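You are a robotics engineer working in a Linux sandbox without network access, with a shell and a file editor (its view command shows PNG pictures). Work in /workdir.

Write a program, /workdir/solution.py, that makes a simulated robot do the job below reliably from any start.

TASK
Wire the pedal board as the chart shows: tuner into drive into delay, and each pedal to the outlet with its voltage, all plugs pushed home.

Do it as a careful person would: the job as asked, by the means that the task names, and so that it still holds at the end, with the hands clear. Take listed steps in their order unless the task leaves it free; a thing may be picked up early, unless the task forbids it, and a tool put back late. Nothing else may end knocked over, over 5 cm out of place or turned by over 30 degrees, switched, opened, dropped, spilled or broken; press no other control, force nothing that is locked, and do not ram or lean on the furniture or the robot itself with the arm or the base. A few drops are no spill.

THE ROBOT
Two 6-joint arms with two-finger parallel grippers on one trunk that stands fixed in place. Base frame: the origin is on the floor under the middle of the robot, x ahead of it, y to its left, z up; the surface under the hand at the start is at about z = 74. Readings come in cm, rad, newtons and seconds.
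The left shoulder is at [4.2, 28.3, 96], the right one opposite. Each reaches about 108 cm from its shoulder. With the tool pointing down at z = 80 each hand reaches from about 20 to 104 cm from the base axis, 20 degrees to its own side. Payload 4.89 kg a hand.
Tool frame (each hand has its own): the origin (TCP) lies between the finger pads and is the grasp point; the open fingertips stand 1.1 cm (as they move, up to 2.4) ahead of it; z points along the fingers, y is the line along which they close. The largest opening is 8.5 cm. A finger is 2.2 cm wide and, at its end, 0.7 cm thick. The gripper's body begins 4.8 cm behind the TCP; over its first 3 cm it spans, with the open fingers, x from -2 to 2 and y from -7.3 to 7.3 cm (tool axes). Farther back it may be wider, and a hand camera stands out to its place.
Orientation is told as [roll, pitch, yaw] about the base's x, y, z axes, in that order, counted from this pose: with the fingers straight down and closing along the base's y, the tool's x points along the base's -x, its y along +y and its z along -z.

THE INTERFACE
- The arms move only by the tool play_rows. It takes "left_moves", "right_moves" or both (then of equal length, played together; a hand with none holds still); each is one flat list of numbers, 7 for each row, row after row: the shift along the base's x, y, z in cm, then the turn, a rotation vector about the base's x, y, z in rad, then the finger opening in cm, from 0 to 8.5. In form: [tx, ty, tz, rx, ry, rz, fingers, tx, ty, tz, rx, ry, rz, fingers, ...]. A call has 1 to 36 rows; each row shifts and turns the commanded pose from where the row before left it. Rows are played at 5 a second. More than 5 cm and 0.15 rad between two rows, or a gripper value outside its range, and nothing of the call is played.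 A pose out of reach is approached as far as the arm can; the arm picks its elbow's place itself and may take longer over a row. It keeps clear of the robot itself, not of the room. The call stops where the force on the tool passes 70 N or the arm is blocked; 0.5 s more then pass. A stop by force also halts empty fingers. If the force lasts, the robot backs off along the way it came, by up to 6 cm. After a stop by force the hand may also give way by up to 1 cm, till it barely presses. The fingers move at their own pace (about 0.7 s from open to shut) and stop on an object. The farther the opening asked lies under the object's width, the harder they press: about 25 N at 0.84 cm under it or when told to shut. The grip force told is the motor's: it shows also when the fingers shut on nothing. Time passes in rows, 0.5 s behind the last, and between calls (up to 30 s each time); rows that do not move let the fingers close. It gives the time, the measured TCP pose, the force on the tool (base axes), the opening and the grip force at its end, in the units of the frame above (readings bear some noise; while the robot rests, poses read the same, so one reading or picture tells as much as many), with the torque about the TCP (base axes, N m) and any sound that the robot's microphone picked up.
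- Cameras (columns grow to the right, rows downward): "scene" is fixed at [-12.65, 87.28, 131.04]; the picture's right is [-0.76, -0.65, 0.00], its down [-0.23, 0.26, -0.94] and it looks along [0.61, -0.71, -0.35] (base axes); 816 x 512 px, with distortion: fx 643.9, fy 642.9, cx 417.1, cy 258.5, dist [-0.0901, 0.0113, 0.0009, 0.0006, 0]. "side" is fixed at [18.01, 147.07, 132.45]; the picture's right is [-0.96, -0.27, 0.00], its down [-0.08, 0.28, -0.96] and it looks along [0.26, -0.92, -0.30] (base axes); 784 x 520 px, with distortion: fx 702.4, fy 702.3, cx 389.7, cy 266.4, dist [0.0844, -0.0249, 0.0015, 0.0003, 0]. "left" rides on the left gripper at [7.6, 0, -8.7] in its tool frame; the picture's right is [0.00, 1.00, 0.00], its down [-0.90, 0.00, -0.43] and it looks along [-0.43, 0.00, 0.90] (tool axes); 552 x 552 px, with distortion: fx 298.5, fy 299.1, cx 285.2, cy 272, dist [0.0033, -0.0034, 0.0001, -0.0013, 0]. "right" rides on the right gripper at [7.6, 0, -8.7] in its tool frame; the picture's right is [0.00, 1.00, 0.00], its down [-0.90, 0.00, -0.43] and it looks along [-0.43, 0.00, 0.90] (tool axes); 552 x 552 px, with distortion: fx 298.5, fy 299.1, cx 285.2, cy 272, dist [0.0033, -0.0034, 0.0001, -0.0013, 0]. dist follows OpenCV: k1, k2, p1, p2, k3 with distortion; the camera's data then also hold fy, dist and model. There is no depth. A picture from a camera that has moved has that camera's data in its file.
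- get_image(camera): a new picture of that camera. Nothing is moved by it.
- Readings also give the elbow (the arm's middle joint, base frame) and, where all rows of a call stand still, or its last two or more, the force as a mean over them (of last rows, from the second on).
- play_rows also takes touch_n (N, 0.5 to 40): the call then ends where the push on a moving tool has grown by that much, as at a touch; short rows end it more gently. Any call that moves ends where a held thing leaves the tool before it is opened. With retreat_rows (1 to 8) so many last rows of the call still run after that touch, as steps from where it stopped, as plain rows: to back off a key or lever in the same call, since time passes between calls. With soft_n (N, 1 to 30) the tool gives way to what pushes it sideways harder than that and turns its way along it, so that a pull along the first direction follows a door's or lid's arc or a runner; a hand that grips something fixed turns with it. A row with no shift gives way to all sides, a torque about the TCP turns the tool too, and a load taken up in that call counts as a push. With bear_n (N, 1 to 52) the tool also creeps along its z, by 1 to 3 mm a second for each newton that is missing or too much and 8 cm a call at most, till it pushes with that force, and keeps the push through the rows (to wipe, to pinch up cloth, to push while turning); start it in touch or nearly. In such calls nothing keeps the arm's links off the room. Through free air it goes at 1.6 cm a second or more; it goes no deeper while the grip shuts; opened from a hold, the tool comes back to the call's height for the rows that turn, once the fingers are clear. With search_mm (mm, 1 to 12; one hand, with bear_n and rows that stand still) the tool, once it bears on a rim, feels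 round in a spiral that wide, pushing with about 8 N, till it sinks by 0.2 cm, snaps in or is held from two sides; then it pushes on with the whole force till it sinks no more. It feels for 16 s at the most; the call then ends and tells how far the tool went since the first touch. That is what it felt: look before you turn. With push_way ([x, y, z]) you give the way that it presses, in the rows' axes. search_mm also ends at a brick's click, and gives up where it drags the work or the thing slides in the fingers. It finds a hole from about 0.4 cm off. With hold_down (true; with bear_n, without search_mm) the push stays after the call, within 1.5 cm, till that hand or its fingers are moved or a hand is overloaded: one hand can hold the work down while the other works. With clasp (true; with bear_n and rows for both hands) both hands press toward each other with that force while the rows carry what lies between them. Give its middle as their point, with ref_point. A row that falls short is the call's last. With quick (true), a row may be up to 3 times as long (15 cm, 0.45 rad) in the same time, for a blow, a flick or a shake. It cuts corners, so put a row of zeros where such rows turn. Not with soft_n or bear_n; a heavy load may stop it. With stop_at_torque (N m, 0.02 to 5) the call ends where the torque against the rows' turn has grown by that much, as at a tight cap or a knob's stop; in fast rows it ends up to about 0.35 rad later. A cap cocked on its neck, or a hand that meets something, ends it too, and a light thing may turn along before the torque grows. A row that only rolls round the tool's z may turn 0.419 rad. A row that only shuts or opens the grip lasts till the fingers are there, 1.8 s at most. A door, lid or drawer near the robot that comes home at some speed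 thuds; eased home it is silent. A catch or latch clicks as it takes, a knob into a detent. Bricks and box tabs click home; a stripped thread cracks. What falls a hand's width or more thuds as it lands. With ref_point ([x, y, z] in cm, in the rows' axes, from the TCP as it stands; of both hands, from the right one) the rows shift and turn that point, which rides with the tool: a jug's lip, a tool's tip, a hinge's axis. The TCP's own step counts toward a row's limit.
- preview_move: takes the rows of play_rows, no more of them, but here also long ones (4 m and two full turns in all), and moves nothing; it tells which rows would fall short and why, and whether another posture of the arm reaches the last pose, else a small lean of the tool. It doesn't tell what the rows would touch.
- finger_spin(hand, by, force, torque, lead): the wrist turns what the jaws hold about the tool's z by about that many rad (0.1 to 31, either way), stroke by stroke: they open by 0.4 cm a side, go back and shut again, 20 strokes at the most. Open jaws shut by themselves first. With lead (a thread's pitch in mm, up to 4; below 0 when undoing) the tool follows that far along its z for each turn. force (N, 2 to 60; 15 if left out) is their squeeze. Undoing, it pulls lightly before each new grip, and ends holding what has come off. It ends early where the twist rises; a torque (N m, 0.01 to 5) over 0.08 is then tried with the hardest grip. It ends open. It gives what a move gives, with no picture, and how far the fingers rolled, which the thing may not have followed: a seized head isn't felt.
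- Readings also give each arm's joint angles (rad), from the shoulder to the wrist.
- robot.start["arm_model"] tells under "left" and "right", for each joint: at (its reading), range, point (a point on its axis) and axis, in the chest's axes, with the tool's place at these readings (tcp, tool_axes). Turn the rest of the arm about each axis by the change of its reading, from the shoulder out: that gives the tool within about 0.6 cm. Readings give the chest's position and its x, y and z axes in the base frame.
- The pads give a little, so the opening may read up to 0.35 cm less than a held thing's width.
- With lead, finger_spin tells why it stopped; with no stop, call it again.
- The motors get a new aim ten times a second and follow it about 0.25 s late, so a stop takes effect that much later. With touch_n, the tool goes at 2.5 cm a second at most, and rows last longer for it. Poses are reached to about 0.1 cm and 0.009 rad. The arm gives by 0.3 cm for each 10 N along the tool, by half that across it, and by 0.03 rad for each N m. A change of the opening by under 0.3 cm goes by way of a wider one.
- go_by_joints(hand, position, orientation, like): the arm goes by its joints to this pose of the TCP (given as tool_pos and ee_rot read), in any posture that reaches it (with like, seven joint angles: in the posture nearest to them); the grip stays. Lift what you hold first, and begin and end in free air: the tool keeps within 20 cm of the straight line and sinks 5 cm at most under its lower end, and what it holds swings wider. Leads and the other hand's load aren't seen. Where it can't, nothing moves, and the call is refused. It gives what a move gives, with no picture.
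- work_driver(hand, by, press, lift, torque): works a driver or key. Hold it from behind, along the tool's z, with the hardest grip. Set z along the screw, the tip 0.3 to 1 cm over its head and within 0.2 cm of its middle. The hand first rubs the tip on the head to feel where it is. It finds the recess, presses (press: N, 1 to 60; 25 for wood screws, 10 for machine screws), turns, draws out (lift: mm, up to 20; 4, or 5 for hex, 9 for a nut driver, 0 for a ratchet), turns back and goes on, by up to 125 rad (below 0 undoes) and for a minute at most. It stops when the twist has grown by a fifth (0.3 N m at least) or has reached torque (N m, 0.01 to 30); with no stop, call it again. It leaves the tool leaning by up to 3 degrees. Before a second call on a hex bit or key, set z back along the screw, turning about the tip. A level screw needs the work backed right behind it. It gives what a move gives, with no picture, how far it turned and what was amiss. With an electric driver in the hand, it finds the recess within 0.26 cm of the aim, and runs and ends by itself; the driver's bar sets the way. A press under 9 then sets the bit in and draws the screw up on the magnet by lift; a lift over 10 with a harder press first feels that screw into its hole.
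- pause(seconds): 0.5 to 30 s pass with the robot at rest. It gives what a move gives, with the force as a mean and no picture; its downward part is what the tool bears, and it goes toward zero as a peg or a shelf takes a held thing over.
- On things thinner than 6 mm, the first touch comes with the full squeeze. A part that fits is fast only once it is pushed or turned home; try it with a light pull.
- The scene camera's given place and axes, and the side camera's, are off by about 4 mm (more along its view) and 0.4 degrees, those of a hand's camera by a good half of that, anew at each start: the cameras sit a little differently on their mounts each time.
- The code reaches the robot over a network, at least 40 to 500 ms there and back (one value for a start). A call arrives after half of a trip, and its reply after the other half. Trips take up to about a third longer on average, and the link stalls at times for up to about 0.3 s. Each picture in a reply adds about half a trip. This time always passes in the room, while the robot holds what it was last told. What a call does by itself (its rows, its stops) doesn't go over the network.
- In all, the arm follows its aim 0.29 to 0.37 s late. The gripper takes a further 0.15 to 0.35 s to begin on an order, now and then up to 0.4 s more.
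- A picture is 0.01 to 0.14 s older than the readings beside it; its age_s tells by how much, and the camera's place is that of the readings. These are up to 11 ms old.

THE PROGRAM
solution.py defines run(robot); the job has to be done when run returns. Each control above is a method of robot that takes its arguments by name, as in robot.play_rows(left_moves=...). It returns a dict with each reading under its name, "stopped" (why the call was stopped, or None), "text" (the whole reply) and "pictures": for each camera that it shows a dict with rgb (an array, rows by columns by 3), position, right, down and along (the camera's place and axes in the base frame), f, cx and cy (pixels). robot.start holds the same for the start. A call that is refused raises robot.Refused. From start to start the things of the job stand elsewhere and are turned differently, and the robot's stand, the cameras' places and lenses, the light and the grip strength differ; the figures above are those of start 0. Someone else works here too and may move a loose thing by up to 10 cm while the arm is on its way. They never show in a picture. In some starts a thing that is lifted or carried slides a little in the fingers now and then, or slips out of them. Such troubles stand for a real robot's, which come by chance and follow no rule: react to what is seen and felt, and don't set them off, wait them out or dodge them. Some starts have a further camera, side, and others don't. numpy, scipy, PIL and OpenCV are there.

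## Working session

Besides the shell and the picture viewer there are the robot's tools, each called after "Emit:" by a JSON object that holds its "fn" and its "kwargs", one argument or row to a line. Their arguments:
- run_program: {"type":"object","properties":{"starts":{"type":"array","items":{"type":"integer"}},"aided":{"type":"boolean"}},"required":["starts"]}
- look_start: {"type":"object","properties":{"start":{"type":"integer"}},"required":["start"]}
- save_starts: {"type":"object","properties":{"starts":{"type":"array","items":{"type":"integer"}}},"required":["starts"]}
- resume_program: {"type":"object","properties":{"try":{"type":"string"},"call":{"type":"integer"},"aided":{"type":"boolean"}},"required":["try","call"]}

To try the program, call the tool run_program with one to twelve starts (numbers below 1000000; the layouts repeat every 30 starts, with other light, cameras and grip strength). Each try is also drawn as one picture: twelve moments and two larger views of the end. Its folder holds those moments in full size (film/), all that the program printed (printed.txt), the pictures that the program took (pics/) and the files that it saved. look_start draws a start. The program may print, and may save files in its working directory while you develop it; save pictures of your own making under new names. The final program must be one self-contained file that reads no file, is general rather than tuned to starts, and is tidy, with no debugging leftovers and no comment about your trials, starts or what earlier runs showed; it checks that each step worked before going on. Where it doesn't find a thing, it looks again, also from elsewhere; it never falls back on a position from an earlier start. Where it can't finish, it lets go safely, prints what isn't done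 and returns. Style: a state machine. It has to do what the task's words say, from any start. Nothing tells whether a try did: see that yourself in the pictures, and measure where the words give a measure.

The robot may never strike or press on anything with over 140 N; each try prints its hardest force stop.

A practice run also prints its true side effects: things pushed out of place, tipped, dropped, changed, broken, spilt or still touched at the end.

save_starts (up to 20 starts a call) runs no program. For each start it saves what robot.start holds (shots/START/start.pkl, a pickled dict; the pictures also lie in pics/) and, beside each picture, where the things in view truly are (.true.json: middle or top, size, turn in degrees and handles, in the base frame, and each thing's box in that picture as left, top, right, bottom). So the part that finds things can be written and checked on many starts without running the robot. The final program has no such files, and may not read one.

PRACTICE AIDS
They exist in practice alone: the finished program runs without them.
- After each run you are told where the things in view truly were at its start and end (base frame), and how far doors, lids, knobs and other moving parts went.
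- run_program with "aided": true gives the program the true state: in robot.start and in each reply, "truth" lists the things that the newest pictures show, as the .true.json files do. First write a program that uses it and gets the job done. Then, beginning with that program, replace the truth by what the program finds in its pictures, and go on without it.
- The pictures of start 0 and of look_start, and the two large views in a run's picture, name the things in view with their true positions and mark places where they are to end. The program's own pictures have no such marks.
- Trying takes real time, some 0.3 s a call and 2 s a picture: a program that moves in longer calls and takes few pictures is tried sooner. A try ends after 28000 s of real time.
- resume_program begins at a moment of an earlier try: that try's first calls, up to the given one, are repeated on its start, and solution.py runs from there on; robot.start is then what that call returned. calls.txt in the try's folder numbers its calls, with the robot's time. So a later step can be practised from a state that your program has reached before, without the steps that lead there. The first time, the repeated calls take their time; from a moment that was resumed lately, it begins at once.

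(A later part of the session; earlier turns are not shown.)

```bash
cd /workdir && sed -n 480,960p solution.py
```

```text
        return self.view.position + ray * (self.grid.origin[2] - self.view.position[2]) / ray[2]

    def likeness(self, colour, poses):
        """How much the picture looks like a plug with its mark at each of `poses`."""
        shape = SHAPES[colour]
        return sum(weight * self.grid.read(self.shades[colour if shade == "own" else shade],
                                           laid_out(points - [shape.mark, 0], poses)).mean(axis=1)
                   for shade, weight, points in LOOKS[shape])

    def plugs(self, colour):
        """The loose plugs of one colour, likeliest first."""
        shape = SHAPES[colour]
        stride = int(round(0.25 / self.grid.step))
        thick = cv2.GaussianBlur(self.shades[colour], (0, 0), 0.5 * shape.mark_radius / self.grid.step)
        thick[self.grid.ahead < -TABLE_FRONT] = 0
        spots = self.grid.points[::stride, ::stride][thick[::stride, ::stride] > 0.6][:, :2]
        poses = lattice(np.arange(len(spots)), np.arange(-np.pi, np.pi, np.pi / 16))
        poses = np.column_stack([spots[poses[:, 0].astype(int)], poses[:, 1]])
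        scores = self.likeness(colour, poses)
        found = []
        while len(scores) and scores.max() > 0.45:
            plug = self.refined(colour, poses[np.argmax(scores)])
            apart = plug.distance(poses[:, :2]) > 0.7
            apart[np.argmax(scores)] = False
            poses, scores = poses[apart], scores[apart]
            if (plug.score > 0.58 and self.board.distance(plug.at(shape.pin - 0.4)) > 0
                    and all(other.distance(plug.at(shape.mark)) > 0.6 for other in found)):
                found.append(plug)
        return sorted(found, key=lambda plug: -plug.score)

    def refined(self, colour, pose):
        """The plug that fits best near a pose: the place of its mark (x, y), and its yaw."""
        for size in (0.12, 0.06, 0.03):
            poses = pose + lattice(*[np.arange(-2, 3)] * 3) * size * [1, 1, 0.5]
            scores = self.likeness(colour, poses)
            pose = poses[np.argmax(scores)]
        shape = SHAPES[colour]
        front = np.array([*pose[:2], self.board.table + shape.radius]) - shape.mark * heading(pose[2])
        return Plug(colour, front, wrap(pose[2]), float(scores.max()))

    def evidence(self, colour):
        """How much each place speaks for a cable of this colour running through it, maybe hidden."""
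        def blurred(image, size):
            return cv2.GaussianBlur(image, (0, 0), size / self.grid.step)

        own, other = self.shades[colour], self.shades["coloured" if colour == "black" else "black"]
        evidence = np.maximum(ramp(blurred(own, 0.07) - 0.5 * blurred(own, 0.6), 0.0, 0.6),
                              np.maximum(0.6 * other, 0.35 * ~self.seen))
        bare = ndimage.maximum_filter(evidence, int(0.35 / self.grid.step) * 2 + 1) < 0.2
        return np.float32(evidence - 1.5 * bare)

    def strands(self, colour, start, yaw, length):
        """Follow a cable from `start`, keeping the many likeliest paths: smooth ones, and some with kinks.

        Returns, for each step of the way, the paths' ends (x, y, yaw, bend), their scores and
        the indices of the paths that they continue.
        """
        evidence = self.evidence(colour)
        ends, scores, steps = np.array([[*start[:2], yaw, 0.0]]), np.zeros(1), []
        for _ in range(int(length / TRACE_STEP)):
            ways = np.vstack([lattice(np.arange(len(ends)), [0.0, -0.04, 0.04, -0.12, 0.12], [0.0]),
                              lattice(np.arange(min(len(ends), 250)), [0.0], [-1.2, -0.8, -0.4, 0.4, 0.8, 1.2])])
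            parents, change, kink = ways[:, 0].astype(int), ways[:, 1], ways[:, 2]
            bends = ends[parents, 3] + change
            yaws = ends[parents, 2] + bends + kink
            places = ends[parents, :2] + TRACE_STEP * np.column_stack([np.cos(yaws), np.sin(yaws)])
            scores = (scores[parents] + self.grid.read(evidence, places, 0.35)
                      - 12 * change ** 2 - 3 * bends ** 2 - 2.5 * (kink != 0) - 2 * np.abs(kink))
            order = np.argsort(-scores)
            cells = np.round(np.column_stack([places / 0.2, yaws / 0.1, bends / 0.08])).astype(np.int64)
            _, first = np.unique(cells[order] @ [1 << 36, 1 << 24, 1 << 12, 1], return_index=True)
            keep = order[np.sort(first)[:1500]]
            ends, scores = np.column_stack([places, yaws, bends])[keep], scores[keep]
            steps.append((ends, scores, parents[keep]))
        return steps

    @staticmethod
    def strand(steps, index):
        """The points of the path that ends at `index` of the last of `steps`."""
        points = []
        for ends, _, parents in reversed(steps):
            points.append(ends[index, :3])
            index = parents[index]
        return np.array(points[::-1])

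    def cable(self, plug, length):
        """The first stretch of a loose plug's cable, as rows of x, y and yaw."""
        return self.strand(self.strands(plug.colour, plug.at(plug.shape.tail), plug.yaw + np.pi, length), 0)

    def links(self, plug, others):
        """For each of `others`, how well the cable of `plug` runs into it at full length, and that path."""
        shape = plug.shape
        steps = self.strands(plug.colour, plug.at(shape.tail), plug.yaw + np.pi, shape.cable + 6)
        links = [(0.0, None)] * len(others)
        for count, (ends, scores, _) in enumerate(steps, 1):
            for index, other in enumerate(others):
                arrived = ((np.linalg.norm(ends[:, :2] - other.at(shape.tail)[:2], axis=1) < 0.45)
                           & (np.abs(wrap(ends[:, 2] - other.yaw)) < 0.5))
                fits = arrived * (scores / count - 0.003 * (count * TRACE_STEP - shape.cable) ** 2)
                if fits.max() > links[index][0]:
                    links[index] = (fits.max(), self.strand(steps[:count], np.argmax(fits)))
        return links

    def pairings(self, ends):
        """All ways to pair the ends of leads, each with how well it fits; the best first."""
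        if len(ends) < 2:
            return [(0.0, ())]
        fits = np.array([[fit for fit, _ in self.links(end, ends)] for end in ends])
        scores = np.minimum([end.score for end in ends], 0.9)
        worth = np.maximum(fits, fits.T) - 0.5 + 0.5 * (scores[:, None] + scores - 1.8)

        def ways(left):
            if len(left) < 2:
                yield 0.0, ()
                return
            yield from ways(left[1:])
            for other in left[1:]:
                if worth[left[0], other] > 0:
                    for total, pairs in ways([index for index in left[1:] if index != other]):
                        yield total + worth[left[0], other], ((left[0], other), *pairs)

        return sorted(ways(list(range(len(ends)))), reverse=True)

    def far_end(self, plug):
        """Where the other plug of a lead must lie, by following the cable; with that cable, seen from there."""
        shape = plug.shape
        cable = backwards(self.cable(plug, shape.cable))
        yaw = wrap(cable[0, 2] + np.pi)
        front = np.array([*cable[0, :2], self.board.table + shape.radius]) - shape.tail * heading(yaw)
        return Plug(plug.colour, front, yaw), cable

    def partner(self, socket, spare):
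        """The loose plug of the lead that is in `socket`, its cable, and how sure that is.

        `spare` is the number of unused leads of that colour. A plug that doesn't show has no score.
        """
        colour = self.filled[socket]
        shape, yaw = SHAPES[colour], self.board.yaw
        tail = self.apparent(self.board.socket(socket) + shape.tail * heading(yaw))
        seated = Plug(colour, tail - shape.tail * heading(yaw), yaw, 1.0)
        ends = [seated, *self.loose[colour][:7]]
        pairings = self.pairings(ends)
        totals = {}
        for total, pairs in pairings:
            totals.setdefault(dict(pairs).get(0), total)
        (best, total), *rest = totals.items()
        if best is not None:
            (fit, path), (fit_back, path_back) = self.links(ends[best], [seated]) + self.links(seated, [ends[best]])
            sure = (total - rest[0][1]) / 0.12 + (not spare and ends[best].score > 0.8)
            return ends[best], path if fit > fit_back else backwards(path_back), max(sure, 0.2)
        pairs = pairings[0][1]
        lone = [end for index, end in enumerate(ends)
                if index and index not in sum(pairs, ()) and end.score > (0.8 if shape is BARREL else 0.6)
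                and np.linalg.norm(end.at(shape.tail) - tail) < shape.cable]
        if lone and (not spare or len(lone) == 1 and len(pairs) >= spare):
            return lone[0], self.cable(lone[0], shape.cable), 1.0
        plug, cable = self.far_end(seated)
        return plug, cable, 0.1 * np.clip(self.grid.read(self.evidence(colour), cable).mean(), 0, 1)

    def leads(self, colour):
        """The loose leads of one colour as pairs of plugs, the left one first; one of them may not show."""
        plugs = self.loose[colour][:8]
        pairs = self.pairings(plugs)[0][1] if colour == "black" else [(0, 1)][:len(plugs) // 2]
        leads = [[plugs[index] for index in pair] for pair in pairs]
        leads += [[plug, self.far_end(plug)[0]] for index, plug in enumerate(plugs)
                  if plug.score > 0.75 and index not in sum(pairs, ())]
        return [sorted(lead, key=lambda plug: -self.board.local(plug.front)[1]) for lead in leads]

    def crosser(self, plug):
        """The other loose plug whose cable soonest runs across this one, and that cable."""
        best = (22.0, None, None)
        for other in sum(self.loose.values(), []):
            if other.score > 0.75 and 0.6 < plug.distance(other.at(other.shape.mark)) < best[0]:
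                cable = self.cable(other, other.shape.cable - 6)
                across = np.flatnonzero(plug.distance(cable) < plug.shape.radius + 0.3)
                if len(across) and TRACE_STEP * across[0] < best[0]:
                    best = (TRACE_STEP * across[0], other, cable)
        return best[1:]

    def centred(self, colour, cable):
        """A cable known from another view, moved sideways to where this one shows it."""
        offsets = np.arange(-0.8, 0.81, 0.05)
        places = laid_out(lattice([0.0], offsets), cable)
        shade = self.grid.read(cv2.GaussianBlur(self.shades[colour], (0, 0), 0.12 / self.grid.step), places)
        best = np.argmax(shade - 0.2 * np.abs(offsets), axis=1)
        return np.column_stack([places[np.arange(len(cable)), best], cable[:, 2]])

    def room(self, plug, cable, *known):
        """How far each place is from anything but this plug and this stretch of its cable."""
        shape, drawn = plug.shape, self.grid.drawn
        own = (drawn([plug.at(shape.tail + 0.6), plug.at(-0.3)], shape.radius + 0.3)
               + drawn([plug.front, plug.at(shape.pin - 0.2)], shape.pin_radius + 0.35)
               + drawn([plug.at(shape.tail)[:2], *cable[:, :2]], shape.cable_radius + 0.4)) > 0
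        things = (self.shades["thin"] > 0.5) & ~own
        for colour in ("red", "blue"):
            things |= (self.shades[colour] > 0.5) & ~(own & (colour == plug.colour))
        _, labels, stats, _ = cv2.connectedComponentsWithStats(np.uint8(things))
        things &= stats[labels, cv2.CC_STAT_AREA] * self.grid.step ** 2 > 0.15
        for other in [*known, *(other for plugs in self.loose.values() for other in plugs if other.score > 0.75)]:
            if plug.distance(other.at(other.shape.mark)) > 0.6:
                things |= drawn([other.at(0.5 - other.shape.body), other.at(-0.5)], other.shape.radius) > 0
                things |= drawn([other.front, other.at(other.shape.pin - 0.2)], other.shape.pin_radius) > 0
        return cv2.distanceTransform(np.uint8(self.seen & ~things), cv2.DIST_L2, 3) * self.grid.step

    def clearance(self, room, poses, opening, shape=None):
        """The room around fingers at `poses`, and around a plug between them; below 0, the overlap."""
        places = [patch((-FINGER_HALF_WIDTH, FINGER_HALF_WIDTH), (0.0, opening / 2 + FINGER_THICKNESS), 0.25)]
        if shape:
            places += [patch((-shape.body - 0.2, 0.0), (0.0, shape.radius + 0.45), 0.3) - [shape.grip, 0],
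                       patch((0.0, shape.pin + 0.3), (0.0, shape.pin_radius + 0.5), 0.3) - [shape.grip, 0]]
        rooms = self.grid.read(room, laid_out(np.vstack(places), poses))
        return np.where(self.hand_fits(poses), rooms.min(axis=1) - 2 * np.mean(rooms < 0.05, axis=1), -5.0)

    def hand_fits(self, poses):
        """Whether the wider parts of a hand at table height keep off the pedals and seated plugs."""
        fits = self.board.distance(laid_out(patch((-1.3, 1.3), (0.0, 4.0), 0.7), poses)).min(axis=1) > 0
        ahead, across = self.board.local(laid_out(patch((-1.3, 1.3), (0.0, 2.6), 0.5), poses))
        for name, colour in self.filled.items():
            shape = SHAPES[colour]
            fits &= ~((ahead > shape.tail) & (np.abs(across - SOCKETS[name]) < shape.radius)).any(axis=1)
        return fits

    def hold(self, colour, cable, room):
        """The first good place (x, y, yaw) along a cable for the fingers to pinch it, or None."""
        holds = np.column_stack([cable[:, :2], wrap(cable[:, 2] + np.pi)])
        holds[:, 2] = np.where(np.abs(holds[:, 2]) < 1.8, holds[:, 2], wrap(holds[:, 2] + np.pi))
        clearance = self.clearance(room, holds, CABLE_OPENING)
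        usable = (clearance > -0.2) & (self.grid.read(ndimage.maximum_filter(self.shades[colour], 3), holds) > 0.5)
        merit = np.minimum(clearance, 0.4) + 3 * np.minimum(clearance, 0) - 0.02 * np.arange(len(holds))
        return holds[usable][np.argmax(merit[usable])] if usable.any() else None

    def can_grip(self, plug):
        return abs(plug.yaw) < WRIST_TURN and self.hand_fits(plug.grip()[None])[0]

    def is_free(self, plug):
        """Whether a plug can be gripped and lifted with nothing else in the fingers."""
        room = self.room(plug, self.cable(plug, 5))
        return self.can_grip(plug) and self.clearance(room, plug.grip()[None], plug.shape.opening, plug.shape)[0] > 0.05


# ---------------------------------------------------------------------------------------------
# Plugs in the fingers and in the sockets
# ---------------------------------------------------------------------------------------------

def outline(shape):
    """A plug's front and rear edge as seen from behind and above: their points and normals."""
    def rim(along, radius, angles, normal):
        points = np.column_stack([np.full(len(angles), along), radius * np.sin(angles), radius * np.cos(angles)])
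        return points, np.tile(normal, (len(angles), 1))

    spread = np.linspace(-0.8, 0.8, 7)
    if shape is BARREL:
        return (rim(0.0, shape.radius, spread, [0.7, 0, 0.7]),
                rim(0.06 - shape.body, shape.radius, np.array([-2.1, -1.95, 1.95, 2.1]), [-0.9, 0, -0.4]))
    dome = np.column_stack([0.64 * np.cos(spread), np.sin(spread), 0.77 * np.cos(spread)])
    return (([shape.pin - shape.pin_radius, 0, 0] + shape.pin_radius * dome, dome),
            rim(0.15 - shape.body, shape.boot_radius, spread, [0.9, 0, 0.4]))


def find_edge(view, front, yaw, edge, span):
    """How far ahead of its expected place an edge of a plug shows, within `span`; and its contrast."""
    points, normals = edge
    warm = np.log(cv2.GaussianBlur(view.rgb[..., :2].mean(axis=2).astype(np.float32), (0, 0), 0.8) + 20)
    shifts = lattice(np.arange(*span, 0.03), [-0.06, 0.0, 0.06], [0.0])
    inner, outer = (view.sample(front + (shifts[:, None] + points + side * normals) @ turn(yaw).as_matrix().T,
                                warm, cv2.INTER_LINEAR) for side in (-0.13, 0.01))
    contrast = np.mean(outer - inner, axis=1)
    best = np.argmax(contrast / (1 + 0.6 * np.abs(shifts[:, 0])))
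    return shifts[best, 0], contrast[best]


def find_held(view, front, yaw, shape):
    """How far a held plug is off its expected place: ahead, up, and its slope. None if far off."""
    shifts, effects = [], []
    for edge in outline(shape):
        shift, contrast = find_edge(view, front, yaw, edge, (-1.5, 1.5))
        ray = front + turn(yaw).apply(edge[0].mean(axis=0)) - view.position
        run = ray @ heading(yaw) / -ray[2]
        if contrast > 0.12:
            shifts.append(shift)
            effects.append([1.0, run, run * (edge[0][:, 0].mean() - shape.grip)])
    if not shifts or np.max(np.abs(shifts)) > 1.3:
        return None
    if np.max(np.abs(shifts)) < 0.2:
        return np.zeros(3)
    effects, spread = np.array(effects), np.diag([0.3, 0.25, 0.05]) ** 2
    return spread @ effects.T @ np.linalg.solve(effects @ spread @ effects.T + 0.08 ** 2 * np.eye(len(shifts)), shifts)


def find_gap(view, board, name, colour):
    """How far the plug in a socket stands out from home, or None if no plug shows there."""
    shape = SHAPES[colour]
    shift, contrast = find_edge(view, board.socket(name), board.yaw, outline(shape)[1], (-shape.pin, 0.3))
    grid = Grid(board.socket(name), board.yaw, (-9, -1), (-3, 3), 0.08)
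    rgb = view.sample(grid.points)
    shade = shades_of(rgb, np.percentile(rgb.reshape(-1, 3), 70, axis=0))[colour]
    mark = np.array([[*(board.socket(name) + (shift + shape.mark) * heading(board.yaw))[:2], board.yaw]])
    present = grid.read(shade, laid_out(patch((-0.6, 0.1), (0.0, 0.25)), mark)).mean() > 0.4
    return -shift if present and contrast > 0.1 else None


# ---------------------------------------------------------------------------------------------
# The arms
# ---------------------------------------------------------------------------------------------

@dataclass
class Pose:
    position: np.ndarray
    yaw: float = 0.0
    pitch: float = 0.0

    def shifted(self, shift):
        return Pose(self.position + shift, self.yaw, self.pitch)

    def at_height(self, z):
        return self.shifted((z - self.position[2]) * UP)


class Arms:
    """Moves the hands through poses, and keeps track of what they were last told."""

    def __init__(self, robot):
        self.robot, self.reading = robot, robot.start
        self.mounts = {hand: View.given_mount(robot.start["pictures"][hand], self.position(hand))
                       for hand in HANDS}
        self.openings = {hand: min(self.width(hand), OPEN) for hand in HANDS}
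        self.aims = {hand: self.pose(hand) for hand in HANDS}
        self.told_turns = {hand: self.rotation(hand) for hand in HANDS}
        self.astray = set()                     # hands that were stopped short of their aim
        self.snapped = self.popped = False      # the sounds of a plug going home and coming out
        chest = np.array(robot.start["chest position"])
        axes = np.array(robot.start["chest axes"])
        self.bases = {hand: chest + robot.start["arm_model"][hand]["point"][0] @ axes for hand in HANDS}

    def position(self, hand):
        return np.array(self.reading[hand + "_tool_pos"], float)

    def rotation(self, hand):
        return Rotation.from_euler("xyz", self.reading[hand + "_ee_rot"])

    def pose(self, hand):
        _, pitch, yaw = self.reading[hand + "_ee_rot"]
        return Pose(self.position(hand), yaw, pitch)

    def width(self, hand):
        return self.reading[hand + "_gripper_width"]

    def force(self, hand):
        return np.array(self.reading.get(hand + "_mean force", self.reading[hand + "_force"]), float)

    def slack(self, hand, pose):
        """How much farther than `pose` the arm could stretch; below 0 it is out of reach."""
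        tool = turn(pose.yaw, pose.pitch).apply(UP)
        wrist = pose.position + (WRIST_HEIGHT - WRIST_REACH) * tool - self.bases[hand]
        radial = np.sqrt(max(wrist[0] ** 2 + wrist[1] ** 2 - WRIST_OFFSET ** 2, 1.0))
        return ARM_LENGTH - np.hypot(radial - WRIST_REACH, wrist[2] + WRIST_REACH)

    def look(self, hand):
        reply = self.listen(self.robot.get_image(camera=hand))
        return View(reply["pictures"][hand], self.position(hand), self.mounts[hand])

    def listen(self, reply):
        self.snapped |= "snap" in str(reply.get("heard"))
        self.popped |= "pop" in str(reply.get("heard"))
        return reply

    def move(self, paths, openings=None, step=4.5, rest=0, **options):
        """Take each hand in `paths` through its list of poses. True unless the move was stopped."""
        self.openings.update(openings or {})
        tracks = {hand: self.track(self.aims[hand], path, step) for hand, path in paths.items()}
        count = max(len(track) for track in tracks.values()) + rest
        tracks = {hand: track + track[-1:] * (count - len(track)) for hand, track in tracks.items()}
        for first in range(0, count, 36):
            parts = {hand: track[first:first + 36] for hand, track in tracks.items()}
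            rows = {hand + "_moves": self.rows(hand, part) for hand, part in parts.items()}
            self.reading = self.listen(self.robot.play_rows(**rows, **options))
            stopped = self.reading["stopped"] is not None
            for hand, part in parts.items():
                self.take_note(hand, part[-1], stopped)
            if stopped:
                return False
        return True

    def grip(self, hand, opening):
        self.move({hand: [self.aims[hand]]}, {hand: opening})
        return self.width(hand)

    @staticmethod
    def track(start, path, step):
        """Poses along a path, one for each row."""
        track = []
        for goal in path:
            shift, yaw, pitch = goal.position - start.position, goal.yaw - start.yaw, goal.pitch - start.pitch
            count = int(max(1, np.ceil(np.linalg.norm(shift) / step), np.ceil(np.hypot(yaw, pitch) / 0.13)))
            track += [Pose(start.position + part * shift, start.yaw + part * yaw, start.pitch + part * pitch)
                      for part in np.arange(1, count + 1) / count]
            start = goal
        return track

    def rows(self, hand, track):
        """The flat list of shifts, turns and openings that takes a hand along a track."""
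        rows, position, rotation = [], self.aims[hand].position, self.told_turns[hand]
        for pose in track:
            twist = (turn(pose.yaw, pose.pitch) * rotation.inv()).as_rotvec()
            twist *= min(1.0, 0.149 / max(np.linalg.norm(twist), 1e-9))
            rows += [*(pose.position - position), *twist, self.openings[hand]]
            position, rotation = pose.position, Rotation.from_rotvec(twist) * rotation
        return [float(value) for value in rows]

    def take_note(self, hand, goal, stopped):
        """Update the commanded pose: it is the goal, unless the hand shows that it is not."""
        miss = self.position(hand) - goal.position
        free = np.linalg.norm(self.force(hand)) < 2.5
        if stopped or (free and (hand in self.astray or np.linalg.norm(miss) > 0.5)):
            self.astray = self.astray | {hand} if stopped else self.astray - {hand}
            pose = self.pose(hand)
            if abs(pose.yaw - goal.yaw) > np.pi and abs(pose.yaw) > 2.5:
                pose.yaw = goal.yaw + wrap(pose.yaw - goal.yaw)
            self.aims[hand], self.told_turns[hand] = pose, self.rotation(hand)
            return
        self.aims[hand], self.told_turns[hand] = goal, turn(goal.yaw, goal.pitch)
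        if free:
            self.aims[hand] = goal.shifted(0.25 * miss)
            twist = (self.rotation(hand) * self.told_turns[hand].inv()).as_rotvec()
            self.told_turns[hand] = Rotation.from_rotvec(0.25 * twist) * self.told_turns[hand]


# ---------------------------------------------------------------------------------------------
# The job
# ---------------------------------------------------------------------------------------------

SURVEY_HEIGHT, INSPECT_HEIGHT, CARRY_HEIGHT = 28.0, 13.0, 8.0     # of the TCP, over the table
LEASH = 27.0              # the farthest that a loose plug is taken from its lead's seated end
PARTS_OF_A_SLIDE = np.linspace(0.125, 1, 8)
MAX_TRIES, MAX_TOWS, MAX_PRESSES, MAX_DOUBTS = 24, 4, 2, 2
SUSPECT_GAP = 0.04        # a plug that seems to stand out by more is pressed once more
HOME_GAP = 0.1            # a pressed plug that stands out by less is home
# Where the sockets are looked for from: the hand, its distance from them, and its height.
SOCKET_LOOKOUTS = (("left", 9, 12), ("right", 9, 12), ("left", 6, 12), ("right", 13, 13))
# Where the table is surveyed from: ahead of the sockets, outward of the lead, and higher than usual.
LOOKOUTS = ((-15, 0, 0), (-15, 18, 0), (-21, -4, 5), (-15, -18, 0), (-10, 34, 2), (-10, -34, 2), (-9, 8, -3))


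@dataclass
class Choice:
    """The plug to handle next and its socket. `sure` is 1 or more where no other look is needed;
    `offset` is how far to the side of its sockets a wholly loose lead lies."""
    plug: Plug
    socket: str
    sure: float = 1.0
    table: Table = None
    cable: np.ndarray = None
    partner: Plug = None
    offset: float = 0.0

    @property
    def merit(self):
        return min(self.sure, 1.0) - self.offset / 15


class Wiring:
    """The state machine: every state does one step, checks it, and returns the next state.

    Once:           find_board -> find_sockets -> measure_sockets
    For each plug:  choose -> inspect -> grasp -> carry -> insert -> release
    If need be:     uncover, tow (a hemmed-in plug), set_down (a poor grip), verify, press (no snap)
    At the end:     check -> finish
    """

    def __init__(self, robot):
        self.arms = Arms(robot)
        self.board = None
        self.hand = "left"
        self.socket_lookouts = iter(SOCKET_LOOKOUTS)
        self.filled = {}          # socket: the colour of the plug that is home in it
        self.tries, self.doubts = Counter(), Counter()                                # for each lead
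        self.tows, self.presses, self.rechecks = Counter(), Counter(), Counter()      # for each socket
        self.tugged = set()       # sockets whose cable may have been pulled
        self.centres = {}         # lead: where along the board it was last seen
        self.mistakes = []        # places where a closer look showed no plug
        self.lead = self.survey = self.choice = None
```

```bash
cd /workdir && sed -n 960,1430p solution.py
```

```text
        self.lead = self.survey = self.choice = None
        self.drop = None          # how far the held plug's axis is under the TCP
        self.seat = None          # how far it is off that place: ahead, up, and its slope
        self.felt = False         # whether the fingers found a plug in the socket last pressed

    def run(self):
        state = self.find_board
        while state:
            try:
                state = state()
            except self.arms.robot.Refused as refusal:
                print(f"A move was refused in {state.__name__}: {refusal}")
                state = None if state == self.finish else self.finish

    # States: finding the board -----------------------------------------------------------------

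    def find_board(self):
        """Look down with both hands for the coloured pedals."""
        for ahead, across, height in ((60, 20, 30), (50, 16, 38), (68, 30, 34)):
            self.arms.move({hand: [Pose(np.array([ahead, SIDE[hand] * across, TABLE_GUESS + height]))]
                            for hand in HANDS}, dict.fromkeys(HANDS, OPEN))
            self.board = spot_board([self.arms.look(hand) for hand in HANDS])
            if self.board:
                return self.find_sockets
        print("The pedal board was not found.")
        return self.finish

    def find_sockets(self):
        """Look at the pedals' faces for the row of sockets."""
        for hand, distance, height in self.socket_lookouts:
            self.bring(hand, Pose(self.board.place(-distance, SIDE[hand] * 13, height), self.board.yaw, -0.7))
            board = match_sockets(self.arms.look(hand), self.board)
            if board:
                self.board = board
                return self.measure_sockets
        print("The sockets were not found.")
        return self.finish

    def measure_sockets(self):
        """View the sockets from several sides, to place them and the hand cameras exactly."""
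        shots, given = [], self.arms.mounts
        for across in (13, 9):
            for hand in sorted(HANDS, key=lambda hand: hand != self.hand):
                for distance, height, yaw, pitch in ((9, 12, 0, -0.7), (1, 10.5, 0.8, -0.4), (1, 10.5, -0.8, -0.4),
                                                     (1, 10.5, 0, 0)):
                    yaw += self.board.yaw
                    position = self.board.place(0, SIDE[hand] * across, height) - distance * heading(yaw)
                    self.bring(hand, Pose(position, yaw, pitch))
                    shots.append((hand, self.arms.look(hand)))
            board, mounts, good = calibrate(shots, self.board, given)
            if min(good.values()) >= 3:
                self.board, self.arms.mounts = board, mounts
                return self.choose
        return self.find_sockets

    # States: one plug --------------------------------------------------------------------------

    def choose(self):
        """Survey the table for the next plug of the first lead that isn't done."""
        self.lead = self.next_lead()
        if self.lead is None or self.arms.popped:
            return self.check
        self.tries[self.lead] += 1
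        self.choice = self.search(thorough=self.tries[self.lead] % 3 == 0)
        if self.choice:
            return self.inspect if self.choice.plug.score else self.tow
        print(f"No plug was found for {' and '.join(self.empty(self.lead))}.")
        self.tries[self.lead] += MAX_TRIES // 3
        self.mistakes = []
        return self.choose

    def inspect(self):
        """Look at the chosen plug from close by: is it there, and does it lie free?"""
        plug, socket = self.choice.plug, self.choice.socket
        yaw = plug.yaw if abs(plug.yaw) < WRIST_TURN else wrap(plug.yaw + np.pi)
        close = self.look_closely(self.best_hand(plug, socket), [*plug.at(plug.shape.grip + 2)[:2], yaw])
        mark = plug.at(plug.shape.mark)
        near = [seen for seen in close.loose[plug.colour] if np.linalg.norm(seen.at(plug.shape.mark) - mark) < 2.5]
        seen = min(near, key=lambda seen: plug.distance(seen.at(plug.shape.mark)) - 4 * seen.score, default=None)
        if seen is None:
            self.mistakes.append(mark)
            return self.choose
        if seen.score > 0.75 and close.is_free(seen):
            self.choice.plug = seen
            return self.grasp
        if seen.score > 0.68 and self.tows[socket] >= MAX_TOWS and close.can_grip(seen):
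            self.tows[socket] -= 2
            self.choice.plug = seen
            return self.grasp
        return self.tow if self.tows[socket] % 3 == 2 else self.uncover

    def uncover(self):
        """If another loose lead lies across the plug, take it by its cable and move it off."""
        survey, plug = self.choice.table, self.choice.plug
        other, cable = survey.crosser(plug)
        hold = other and self.find_hold(other, cable, np.argmin(plug.distance(cable)))
        if hold is None:
            return self.tow
        self.tows[self.choice.socket] += 1
        room, moves = survey.room(other, cable, plug), self.slides(survey, hold)
        moves = moves[moves[:, 2] == 0]
        line = np.vstack([[other.at(along)[:2] for along in np.arange(other.shape.pin, other.shape.tail, -TRACE_STEP)],
                          cable[:, :2]])
        arc = TRACE_STEP * np.abs(np.arange(len(line)) - nearest(line, hold))
        lines = np.concatenate([line + share[:, None] * moves[:, None, :2]
                                for share in (np.maximum(1 - arc / 25, 0.3), np.ones(len(line)))], axis=1)
        off_cable = spatial.KDTree(self.choice.cable[:18, :2]).query(lines)[0].min(axis=1)
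        merit = (3 * np.minimum(plug.distance(lines).min(axis=1), 3.0) + np.minimum(off_cable, 2.0)
                 + 2 * np.minimum(survey.clearance(room, hold + moves, CABLE_OPENING), 0)
                 + 0.5 * self.spot_merit(survey, room, other.shape, other.towed(hold, moves)[0])
                 - 0.1 * np.linalg.norm(moves, axis=1))
        self.drag(hold, hold + moves[np.argmax(merit)], 1.8)
        return self.choose

    def tow(self):
        """Take a hemmed-in plug by its cable and slide it to a free place; the farther, the more often this failed."""
        survey, plug, cable = self.choice.table, self.choice.plug, self.choice.cable[:int(22 / TRACE_STEP)]
        self.tows[self.choice.socket] += 1
        hold = self.find_hold(plug, cable, 0)
        if hold is None:
            return self.choose
        room, moves = survey.room(plug, cable), self.slides(survey, hold)
        strain = self.strain(hold + moves, plug.shape.cable - 5 - TRACE_STEP * nearest(cable, hold))
        moves = moves[strain <= strain[~moves.any(axis=1)]]
        spots = [self.spot_merit(survey, room, plug.shape, grips) - self.strain(grips, LEASH)
                 for grips in plug.towed(hold, moves)]
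        ploughed = sum(np.minimum(survey.clearance(room, hold + part * moves, 0.4), 0) for part in PARTS_OF_A_SLIDE)
        cost = max(0.16 - 0.06 * self.tows[self.choice.socket], -0.1)
        merit = (np.min(spots, axis=0) + 6 * ploughed
                 - cost * np.linalg.norm(moves[:, :2], axis=1) - 1.5 * np.abs(moves[:, 2]))
        self.drag(hold, hold + moves[np.argmax(merit)], 0.25)
        return self.choose

    def grasp(self):
        """Close the fingers on the plug's body; their opening tells whether they have it."""
        plug = self.choice.plug
        if self.lower(plug.grip(), plug.shape.opening, 0.12):
            self.arms.grip(self.hand, 0)
            if self.holds_plug():
                self.drop = self.arms.position(self.hand)[2] - plug.front[2]
                return self.carry
        self.let_go(plug.shape.opening)
        return self.choose

    def carry(self):
        """Bring the plug in line with its socket, and see how it sits in the fingers."""
        arms, hand, shape = self.arms, self.hand, self.choice.plug.shape
        path = [arms.aims[hand].at_height(self.board.table + CARRY_HEIGHT)]
        ahead, across = self.board.local(path[0].position)
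        if ahead > -6 and abs(across) > PLATE_HALF_WIDTH - 2:
            path.append(path[0].shifted((-9 - ahead) * heading(self.board.yaw)))
        doubtful = self.seated() and self.choice.sure < 1 and shape is BARREL
        self.doubts[self.lead] += bool(doubtful)
        ready = self.reach(hand, self.choice.socket) > 0.7 and not (doubtful and self.doubts[self.lead] <= MAX_DOUBTS)
        if ready:
            back = 10.5 if shape is BARREL else 14.5
            path.append(Pose(self.board.place(-back, SOCKETS[self.choice.socket], CARRY_HEIGHT), self.board.yaw))
        arrived = arms.move({hand: path}, step=2.0, rest=1)
        if not arrived and arms.grip(hand, 0) < 0.12 or arms.width(hand) < 0.12:
            self.let_go(shape.opening)
            return self.choose
        pull = np.linalg.norm(arms.force(hand))
        if pull > 3.5 or not arrived:
            self.tugged.add(self.seated())
        if not (arrived and ready and self.holds_plug() and pull < 8):
            return self.set_down
        front = arms.position(hand) - shape.grip * heading(self.board.yaw) - self.drop * UP
        self.seat = find_held(arms.look(hand), front, self.board.yaw, shape)
        return self.set_down if self.seat is None else self.insert

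    def insert(self):
        """Feel for the hole with the tip, then push the plug home."""
        arms, hand, shape = self.arms, self.hand, self.choice.plug.shape
        arms.snapped, self.presses[self.choice.socket] = False, 0
        _, up, slope = self.seat
        tip = up + slope * (shape.pin - shape.grip)
        way = [self.at_socket(-1.3, tip).at_height(self.board.table + CARRY_HEIGHT)]
        for offset in (0.0, 0.3, -0.3, 0.6, -0.6):
            if not arms.move({hand: way + [self.at_socket(-1.3 if offset == 0 else -0.5, tip + offset)]}, step=2.0):
                break
            arms.move({hand: [self.at_socket(0.5, tip + offset)]}, step=0.4, rest=2)
            if not self.holds_plug():
                break
            if self.push() < 9:
                self.push_home(up + offset)
                if arms.snapped or self.depth() > 0.6 * shape.pin:
                    return self.release
            way = [self.at_socket(-0.6, tip + offset)]
        self.withdraw()
        return self.set_down

    def release(self):
        """Let go of the plug in its socket; it is home if it snapped in."""
        arms, hand, socket = self.arms, self.hand, self.choice.socket
        eased = arms.aims[hand].position + (0.1 + (arms.position(hand) - arms.aims[hand].position)
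                                            @ heading(self.board.yaw)) * heading(self.board.yaw)
        arms.move({hand: [Pose(eased, self.board.yaw)]})
        self.let_go(self.choice.plug.shape.opening + 0.1)
        if not arms.snapped:
            return self.verify
        self.filled[socket] = self.choice.plug.colour
        if self.choice.partner:
            self.centres[self.lead] = (SOCKETS[socket] + self.board.local(self.choice.partner.front)[1]) / 2
        print(f"{socket}: home")
        return self.choose

    def verify(self):
        """Look at a plug that gave no snap. It is home once it was pressed and shows no gap."""
        plug, socket = self.choice.plug, self.choice.socket
        gap = self.gaps([socket], HOME_GAP)[socket]
        if self.presses[socket] and (self.felt if gap is None else gap < HOME_GAP):
            self.filled[socket] = plug.colour
            print(f"{socket}: home")
            return self.choose
        if self.presses[socket] and gap is None or self.tries[self.lead] >= MAX_TRIES:
            return self.choose
        plug.front = self.board.socket(socket) - max(gap or 0.0, 0.0) * heading(self.board.yaw)
        plug.yaw = self.board.yaw
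        return self.press

    def press(self):
        """Grip a plug anew in its socket and push it home; if that keeps failing, take it out."""
        arms, plug, socket = self.arms, self.choice.plug, self.choice.socket
        self.presses[socket] += 1
        self.tries[self.lead] += 1
        self.seat, self.drop, arms.snapped = np.zeros(3), FINGER_LENGTH - plug.shape.radius, False
        self.bring(max(HANDS, key=lambda hand: self.reach(hand, socket)), self.over(plug.grip(), INSPECT_HEIGHT))
        self.felt = (self.lower(plug.grip(), plug.shape.opening, SOCKET_HEIGHT - plug.shape.radius)
                     and arms.grip(self.hand, 0) > 2 * plug.shape.radius - 0.2)
        if self.felt and self.presses[socket] > MAX_PRESSES and self.holds_plug():
            self.withdraw()
            return self.set_down
        if self.felt:
            self.push_home(0.0)
        return self.release

    def set_down(self):
        """Lay the held plug on a free place in front of its socket, to be gripped anew."""
        table, plug, socket = self.choice.table, self.choice.plug, self.choice.socket
        spots = lattice(np.arange(-22.0, -7), SOCKETS[socket] + np.arange(-24.0, 25), [0.0])
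        places = self.board.place(spots[:, :1], spots[:, 1:2], 0.0)
        grips = np.column_stack([places[:, :2], np.full(len(places), self.board.yaw)])
        inserter = max(HANDS, key=lambda hand: self.reach(hand, socket))
        room = table.room(plug, table.cable(plug, 15))
        merit = (self.spot_merit(table, room, plug.shape, grips) - self.strain(grips, LEASH)
                 - 0.08 * np.hypot(spots[:, 0] + 11, spots[:, 1] - SOCKETS[socket])
                 - [9 * (self.arms.slack(inserter, self.over(grip, CARRY_HEIGHT)) < 2) for grip in grips])
        grip = grips[np.argmax(merit)]
        self.arms.move({self.hand: [self.arms.aims[self.hand].at_height(self.board.table + CARRY_HEIGHT),
                                    self.over(grip, CARRY_HEIGHT), self.over(grip, FINGER_LENGTH + 2)]}, step=2.0)
        self.arms.move({self.hand: [self.over(grip, FINGER_LENGTH + 0.15)]}, step=0.5, touch_n=10)
        self.let_go(plug.shape.opening + 0.4)
        self.centres[self.lead] = (SOCKETS[socket] + self.board.local(grip)[1]) / 2
        return self.choose

    # States: the end ---------------------------------------------------------------------------

    def check(self):
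        """Look at all seated plugs once more, and go back to any that may be out or not home."""
        self.arms.popped = False
        gaps = self.gaps(self.filled, np.inf)
        for socket in sorted(gaps, key=lambda socket: gaps[socket] is not None):
            suspect = gaps[socket] is None or gaps[socket] > SUSPECT_GAP or socket in self.tugged
            if suspect and self.rechecks[socket] < MAX_PRESSES:
                self.rechecks[socket] += 1
                self.tugged.discard(socket)
                self.presses[socket] = 0
                self.lead = next(lead for lead in CHART if socket in lead)
                plug = Plug(self.filled.pop(socket), self.board.socket(socket), self.board.yaw)
                self.choice = Choice(plug, socket, table=self.survey)
                return self.verify
        return self.choose if self.next_lead() else self.finish

    def finish(self):
        """Let go of whatever is held, move both hands clear, and tell what isn't done."""
        if self.board:
            if 0.12 < self.arms.width(self.hand) and self.arms.openings[self.hand] == 0:
                self.let_go(2.2)
            self.arms.move({hand: [self.park(hand)] for hand in HANDS}, dict.fromkeys(HANDS, OPEN))
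        missing = [name for lead in CHART for name in self.empty(lead)]
        print("Not done: no plug is home in " + ", ".join(missing) + "." if missing else "All ten plugs are home.")

    # Choosing ----------------------------------------------------------------------------------

    def next_lead(self):
        """The first lead that isn't done; None if there is none, or if that one was given up."""
        lead = next((lead for lead in CHART if self.empty(lead)), None)
        return lead if self.tries[lead] < MAX_TRIES else None

    def empty(self, lead):
        return [name for name in lead[1:] if name not in self.filled]

    def seated(self):
        """The socket of the present lead that holds its plug, if any."""
        return next((name for name in self.lead[1:] if name in self.filled), None)

    def middle(self):
        """The place along the board between the present lead's sockets."""
        return np.mean([SOCKETS[name] for name in self.lead[1:]])

    def search(self, thorough):
        """Survey from one lookout after another until the next plug is sure. The best choice, or None."""
        centre, outward = self.centres.get(self.lead, self.middle()), np.sign(self.middle())
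        lookouts = [(ahead, centre + outward * aside, higher) for ahead, aside, higher in LOOKOUTS]
        best, visited = None, []
        while lookouts and not (best and (best.sure >= 1 or len(visited) >= 4 and not thorough)):
            ahead, across, higher = lookouts.pop(0)
            visited.append((ahead, across))
            hand = self.hand if SIDE[self.hand] * across > -8 else other_hand(self.hand)
            place = self.board.place(np.clip(ahead, -22, -4), np.clip(across, -42, 42), SURVEY_HEIGHT + higher)
            self.bring(hand, Pose(place, self.board.yaw))
            self.survey = Table(self.arms.look(hand), self.board, self.filled, self.mistakes)
            choice = self.second_plug(self.survey) if self.seated() else self.first_plug(self.survey)
            if choice and (not best or choice.merit > best.merit):
                best, self.centres[self.lead] = choice, across
                ahead, across = self.board.local(choice.plug.front)
                if choice.plug.score and np.linalg.norm(np.array(visited) - [ahead - 9, across], axis=1).min() > 7:
                    lookouts.insert(0, (ahead - 9, across, 0))
        return best

    def first_plug(self, table):
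        """Of the nearest lead, the plug that is easier to take and need not cross over the other."""
        def across(plug):
            return self.board.local(plug.front)[1]

        def ease(pair, end):
            spread = (SOCKETS[sockets[end]] - across(pair[1 - end])) * (1, -1)[end]
            return np.clip(spread, -15, 15) + 12 * table.is_free(pair[end]) - 6 * self.tows[sockets[end]]

        def choice(pair):
            end = max((end for end in (0, 1) if pair[end].score), key=lambda end: ease(pair, end))
            sure = np.interp(min(plug.score for plug in pair), [0.0, 0.65], [0.3, 1.0])
            offset = abs(np.mean([across(plug) for plug in pair]) - self.middle())
            return Choice(pair[end], sockets[end], sure, table, table.cable(pair[end], 22), pair[1 - end], offset)

        colour, *sockets = self.lead
        return max(map(choice, table.leads(colour)), key=lambda choice: choice.merit, default=None)

    def second_plug(self, table):
        """The loose plug of the lead whose other plug is home."""
        spare = sum(lead[0] == self.lead[0] and len(self.empty(lead)) == 2 for lead in CHART)
        plug, cable, sure = table.partner(self.seated(), spare)
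        return Choice(plug, self.empty(self.lead)[0], sure, table, cable)

    def find_hold(self, plug, cable, wanted):
        """A free place on a cable near its point `wanted`, checked from close by; or None."""
        survey, known = self.choice.table, self.choice.plug
        order = np.argsort(np.abs(np.arange(2, len(cable)) - wanted), kind="stable") + 2
        hold = survey.hold(plug.colour, cable[order], survey.room(plug, cable, known))
        if hold is None:
            return None
        lookout = [*(hold[:2] + 4 * heading(hold[2])[:2]), hold[2]]
        close = self.look_closely(self.handier(self.over(lookout, INSPECT_HEIGHT)), lookout)
        cable = close.centred(plug.colour, cable)
        return close.hold(plug.colour, cable[order], close.room(plug, cable, known))

    def handier(self, pose):
        """The hand for a pose: the one in use, unless the other reaches it much better."""
        slacks = {hand: self.arms.slack(hand, pose) for hand in HANDS}
        return max(HANDS, key=lambda hand: slacks[hand] + 8 * (hand == self.hand and slacks[hand] > 4))

    def reach(self, hand, socket):
        """How much farther the arm could stretch when it puts a plug into this socket."""
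        return min(self.arms.slack(hand, Pose(self.board.place(ahead, SOCKETS[socket], height)))
                   for ahead, height in ((-0.8, SOCKET_HEIGHT + 2), (-2.0, CARRY_HEIGHT)))

    def best_hand(self, plug, socket):
        """The hand that reaches both a plug and its socket best."""
        def merit(hand):
            to_plug = self.arms.slack(hand, self.over(plug.grip(), CARRY_HEIGHT))
            slack = min(to_plug, self.reach(hand, socket))
            return slack + 6 * (hand == self.hand and slack > 4) - 50 * (to_plug < 0.7)

        return max(HANDS, key=merit)

    def spot_merit(self, table, room, shape, grips):
        """How good a place each of `grips` is for a plug: free, in reach, and facing ahead."""
        behind = np.column_stack([laid_out(np.array([[shape.tail - shape.grip - 2, 0]]), grips)[:, 0], grips[:, 2]])
        merit = 3 * np.minimum(table.clearance(room, grips, shape.opening, shape), 1.2)
        merit += np.clip(table.clearance(room, behind, 0.0), -1, 0.5)
        merit -= 2 * np.maximum(np.abs(grips[:, 2]) - 1.6, 0)
        merit -= np.maximum(5 - TABLE_FRONT - self.board.local(grips)[0], 0)
        merit -= [9 * (self.arms.slack(self.hand, self.over(grip, CARRY_HEIGHT)) < 1.5) for grip in grips]
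        return merit

    def strain(self, places, length):
        """By how much places lie farther than `length` from the present lead's seated plug."""
        if not self.seated():
            return np.zeros(len(places))
        tail = self.board.socket(self.seated()) + SHAPES[self.lead[0]].tail * heading(self.board.yaw)
        return np.maximum(np.linalg.norm(places[:, :2] - tail[:2], axis=1) - length, 0)

    def slides(self, table, hold):
        """The shifts and turns that the hand can make along the table from `hold`."""
        moves = lattice(np.arange(-12.0, 13), np.arange(-12.0, 13), np.arange(-3, 4) * 0.35)
        possible = np.abs(hold[2] + moves[:, 2]) < WRIST_TURN
        for part in PARTS_OF_A_SLIDE:
            possible &= table.hand_fits(hold + part * moves)
        possible &= [self.arms.slack(self.hand, self.over(hold + move, FINGER_LENGTH)) > 1 for move in moves]
        return moves[possible | ~moves.any(axis=1)]

    # Moving ------------------------------------------------------------------------------------

    def over(self, pose, height):
        """The hand over a place (x, y, yaw), with its TCP at a height over the table."""
        return Pose(np.array([pose[0], pose[1], self.board.table + height]), pose[2])

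    def park(self, hand):
        return Pose(self.board.place(-20, SIDE[hand] * 44, SURVEY_HEIGHT), self.board.yaw)

    def bring(self, hand, pose):
        """Take an open hand to a pose, and the other one out of its way."""
        idle, self.hand = other_hand(hand), hand
        paths = {hand: [pose]}
        if np.linalg.norm(self.arms.position(idle) - self.park(idle).position) > 4:
            paths[idle] = [self.park(idle)]
        if not self.arms.move(paths, {hand: OPEN}) and idle in paths:
            self.arms.move({idle: paths[idle]})
            self.arms.move({hand: [pose]})

    def look_closely(self, hand, pose):
        self.bring(hand, self.over(pose, INSPECT_HEIGHT))
        return Table(self.arms.look(hand), self.board, self.filled)

    def lower(self, pose, opening, height):
        """Go down until the fingertips are at a height over the table. True unless they are blocked."""
        arms, hand, goal = self.arms, self.hand, self.over(pose, FINGER_LENGTH + height)
        return (arms.move({hand: [self.over(pose, CARRY_HEIGHT + 1)] * 3}, {hand: opening})
                and (arms.move({hand: [goal]}, step=0.5, rest=2, touch_n=10)
                     or arms.position(hand)[2] - self.board.table - FINGER_LENGTH < max(height, 0) + 0.25))

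    def drag(self, hold, goal, height):
        """Pinch a cable at `hold` and take it to `goal`, with the fingertips at a height over the table."""
        if self.lower(hold, CABLE_OPENING, -0.15) and 0.12 < self.arms.grip(self.hand, 0) < 1.0:
            path = [self.over(pose, FINGER_LENGTH + height) for pose in (hold, goal)]
            if not self.arms.move({self.hand: path + [self.over(goal, FINGER_LENGTH + 0.25)]}, step=0.5, touch_n=6):
                self.tugged.add(self.seated())
        self.let_go(CABLE_OPENING + 0.9)

    def let_go(self, opening):
        self.arms.grip(self.hand, opening)
        clear = self.arms.aims[self.hand].at_height(self.board.table + CARRY_HEIGHT + 2)
        self.arms.move({self.hand: [clear]}, step=2.5)
        self.mistakes = []

    def holds_plug(self):
        return -0.2 < self.arms.width(self.hand) - 2 * self.choice.plug.shape.radius < 0.14

    def at_socket(self, depth, up):
        """The hand's pose with the tip `depth` inside the socket, for a plug that sits `up` high."""
        shape = self.choice.plug.shape
        along = depth - shape.pin + shape.grip - self.seat[0]
        return Pose(self.board.socket(self.choice.socket) + along * heading(self.board.yaw) + (self.drop - up) * UP,
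                    self.board.yaw)

    def depth(self):
        return (self.arms.position(self.hand) - self.at_socket(0.0, 0.0).position) @ heading(self.board.yaw)

    def push(self):
        return -self.arms.force(self.hand) @ heading(self.board.yaw)

    def push_home(self, up):
        """Push until the plug snaps in or the force is well over what that takes."""
        arms, hand = self.arms, self.hand
        arms.move({hand: [self.at_socket(self.choice.plug.shape.pin + 0.7, up)]}, step=0.35, rest=2, touch_n=22)
        for _ in range(4):
            if arms.snapped or self.push() > 25:
                break
            arms.move({hand: [arms.aims[hand].shifted(0.3 * heading(self.board.yaw))]}, rest=2)

    def withdraw(self):
```

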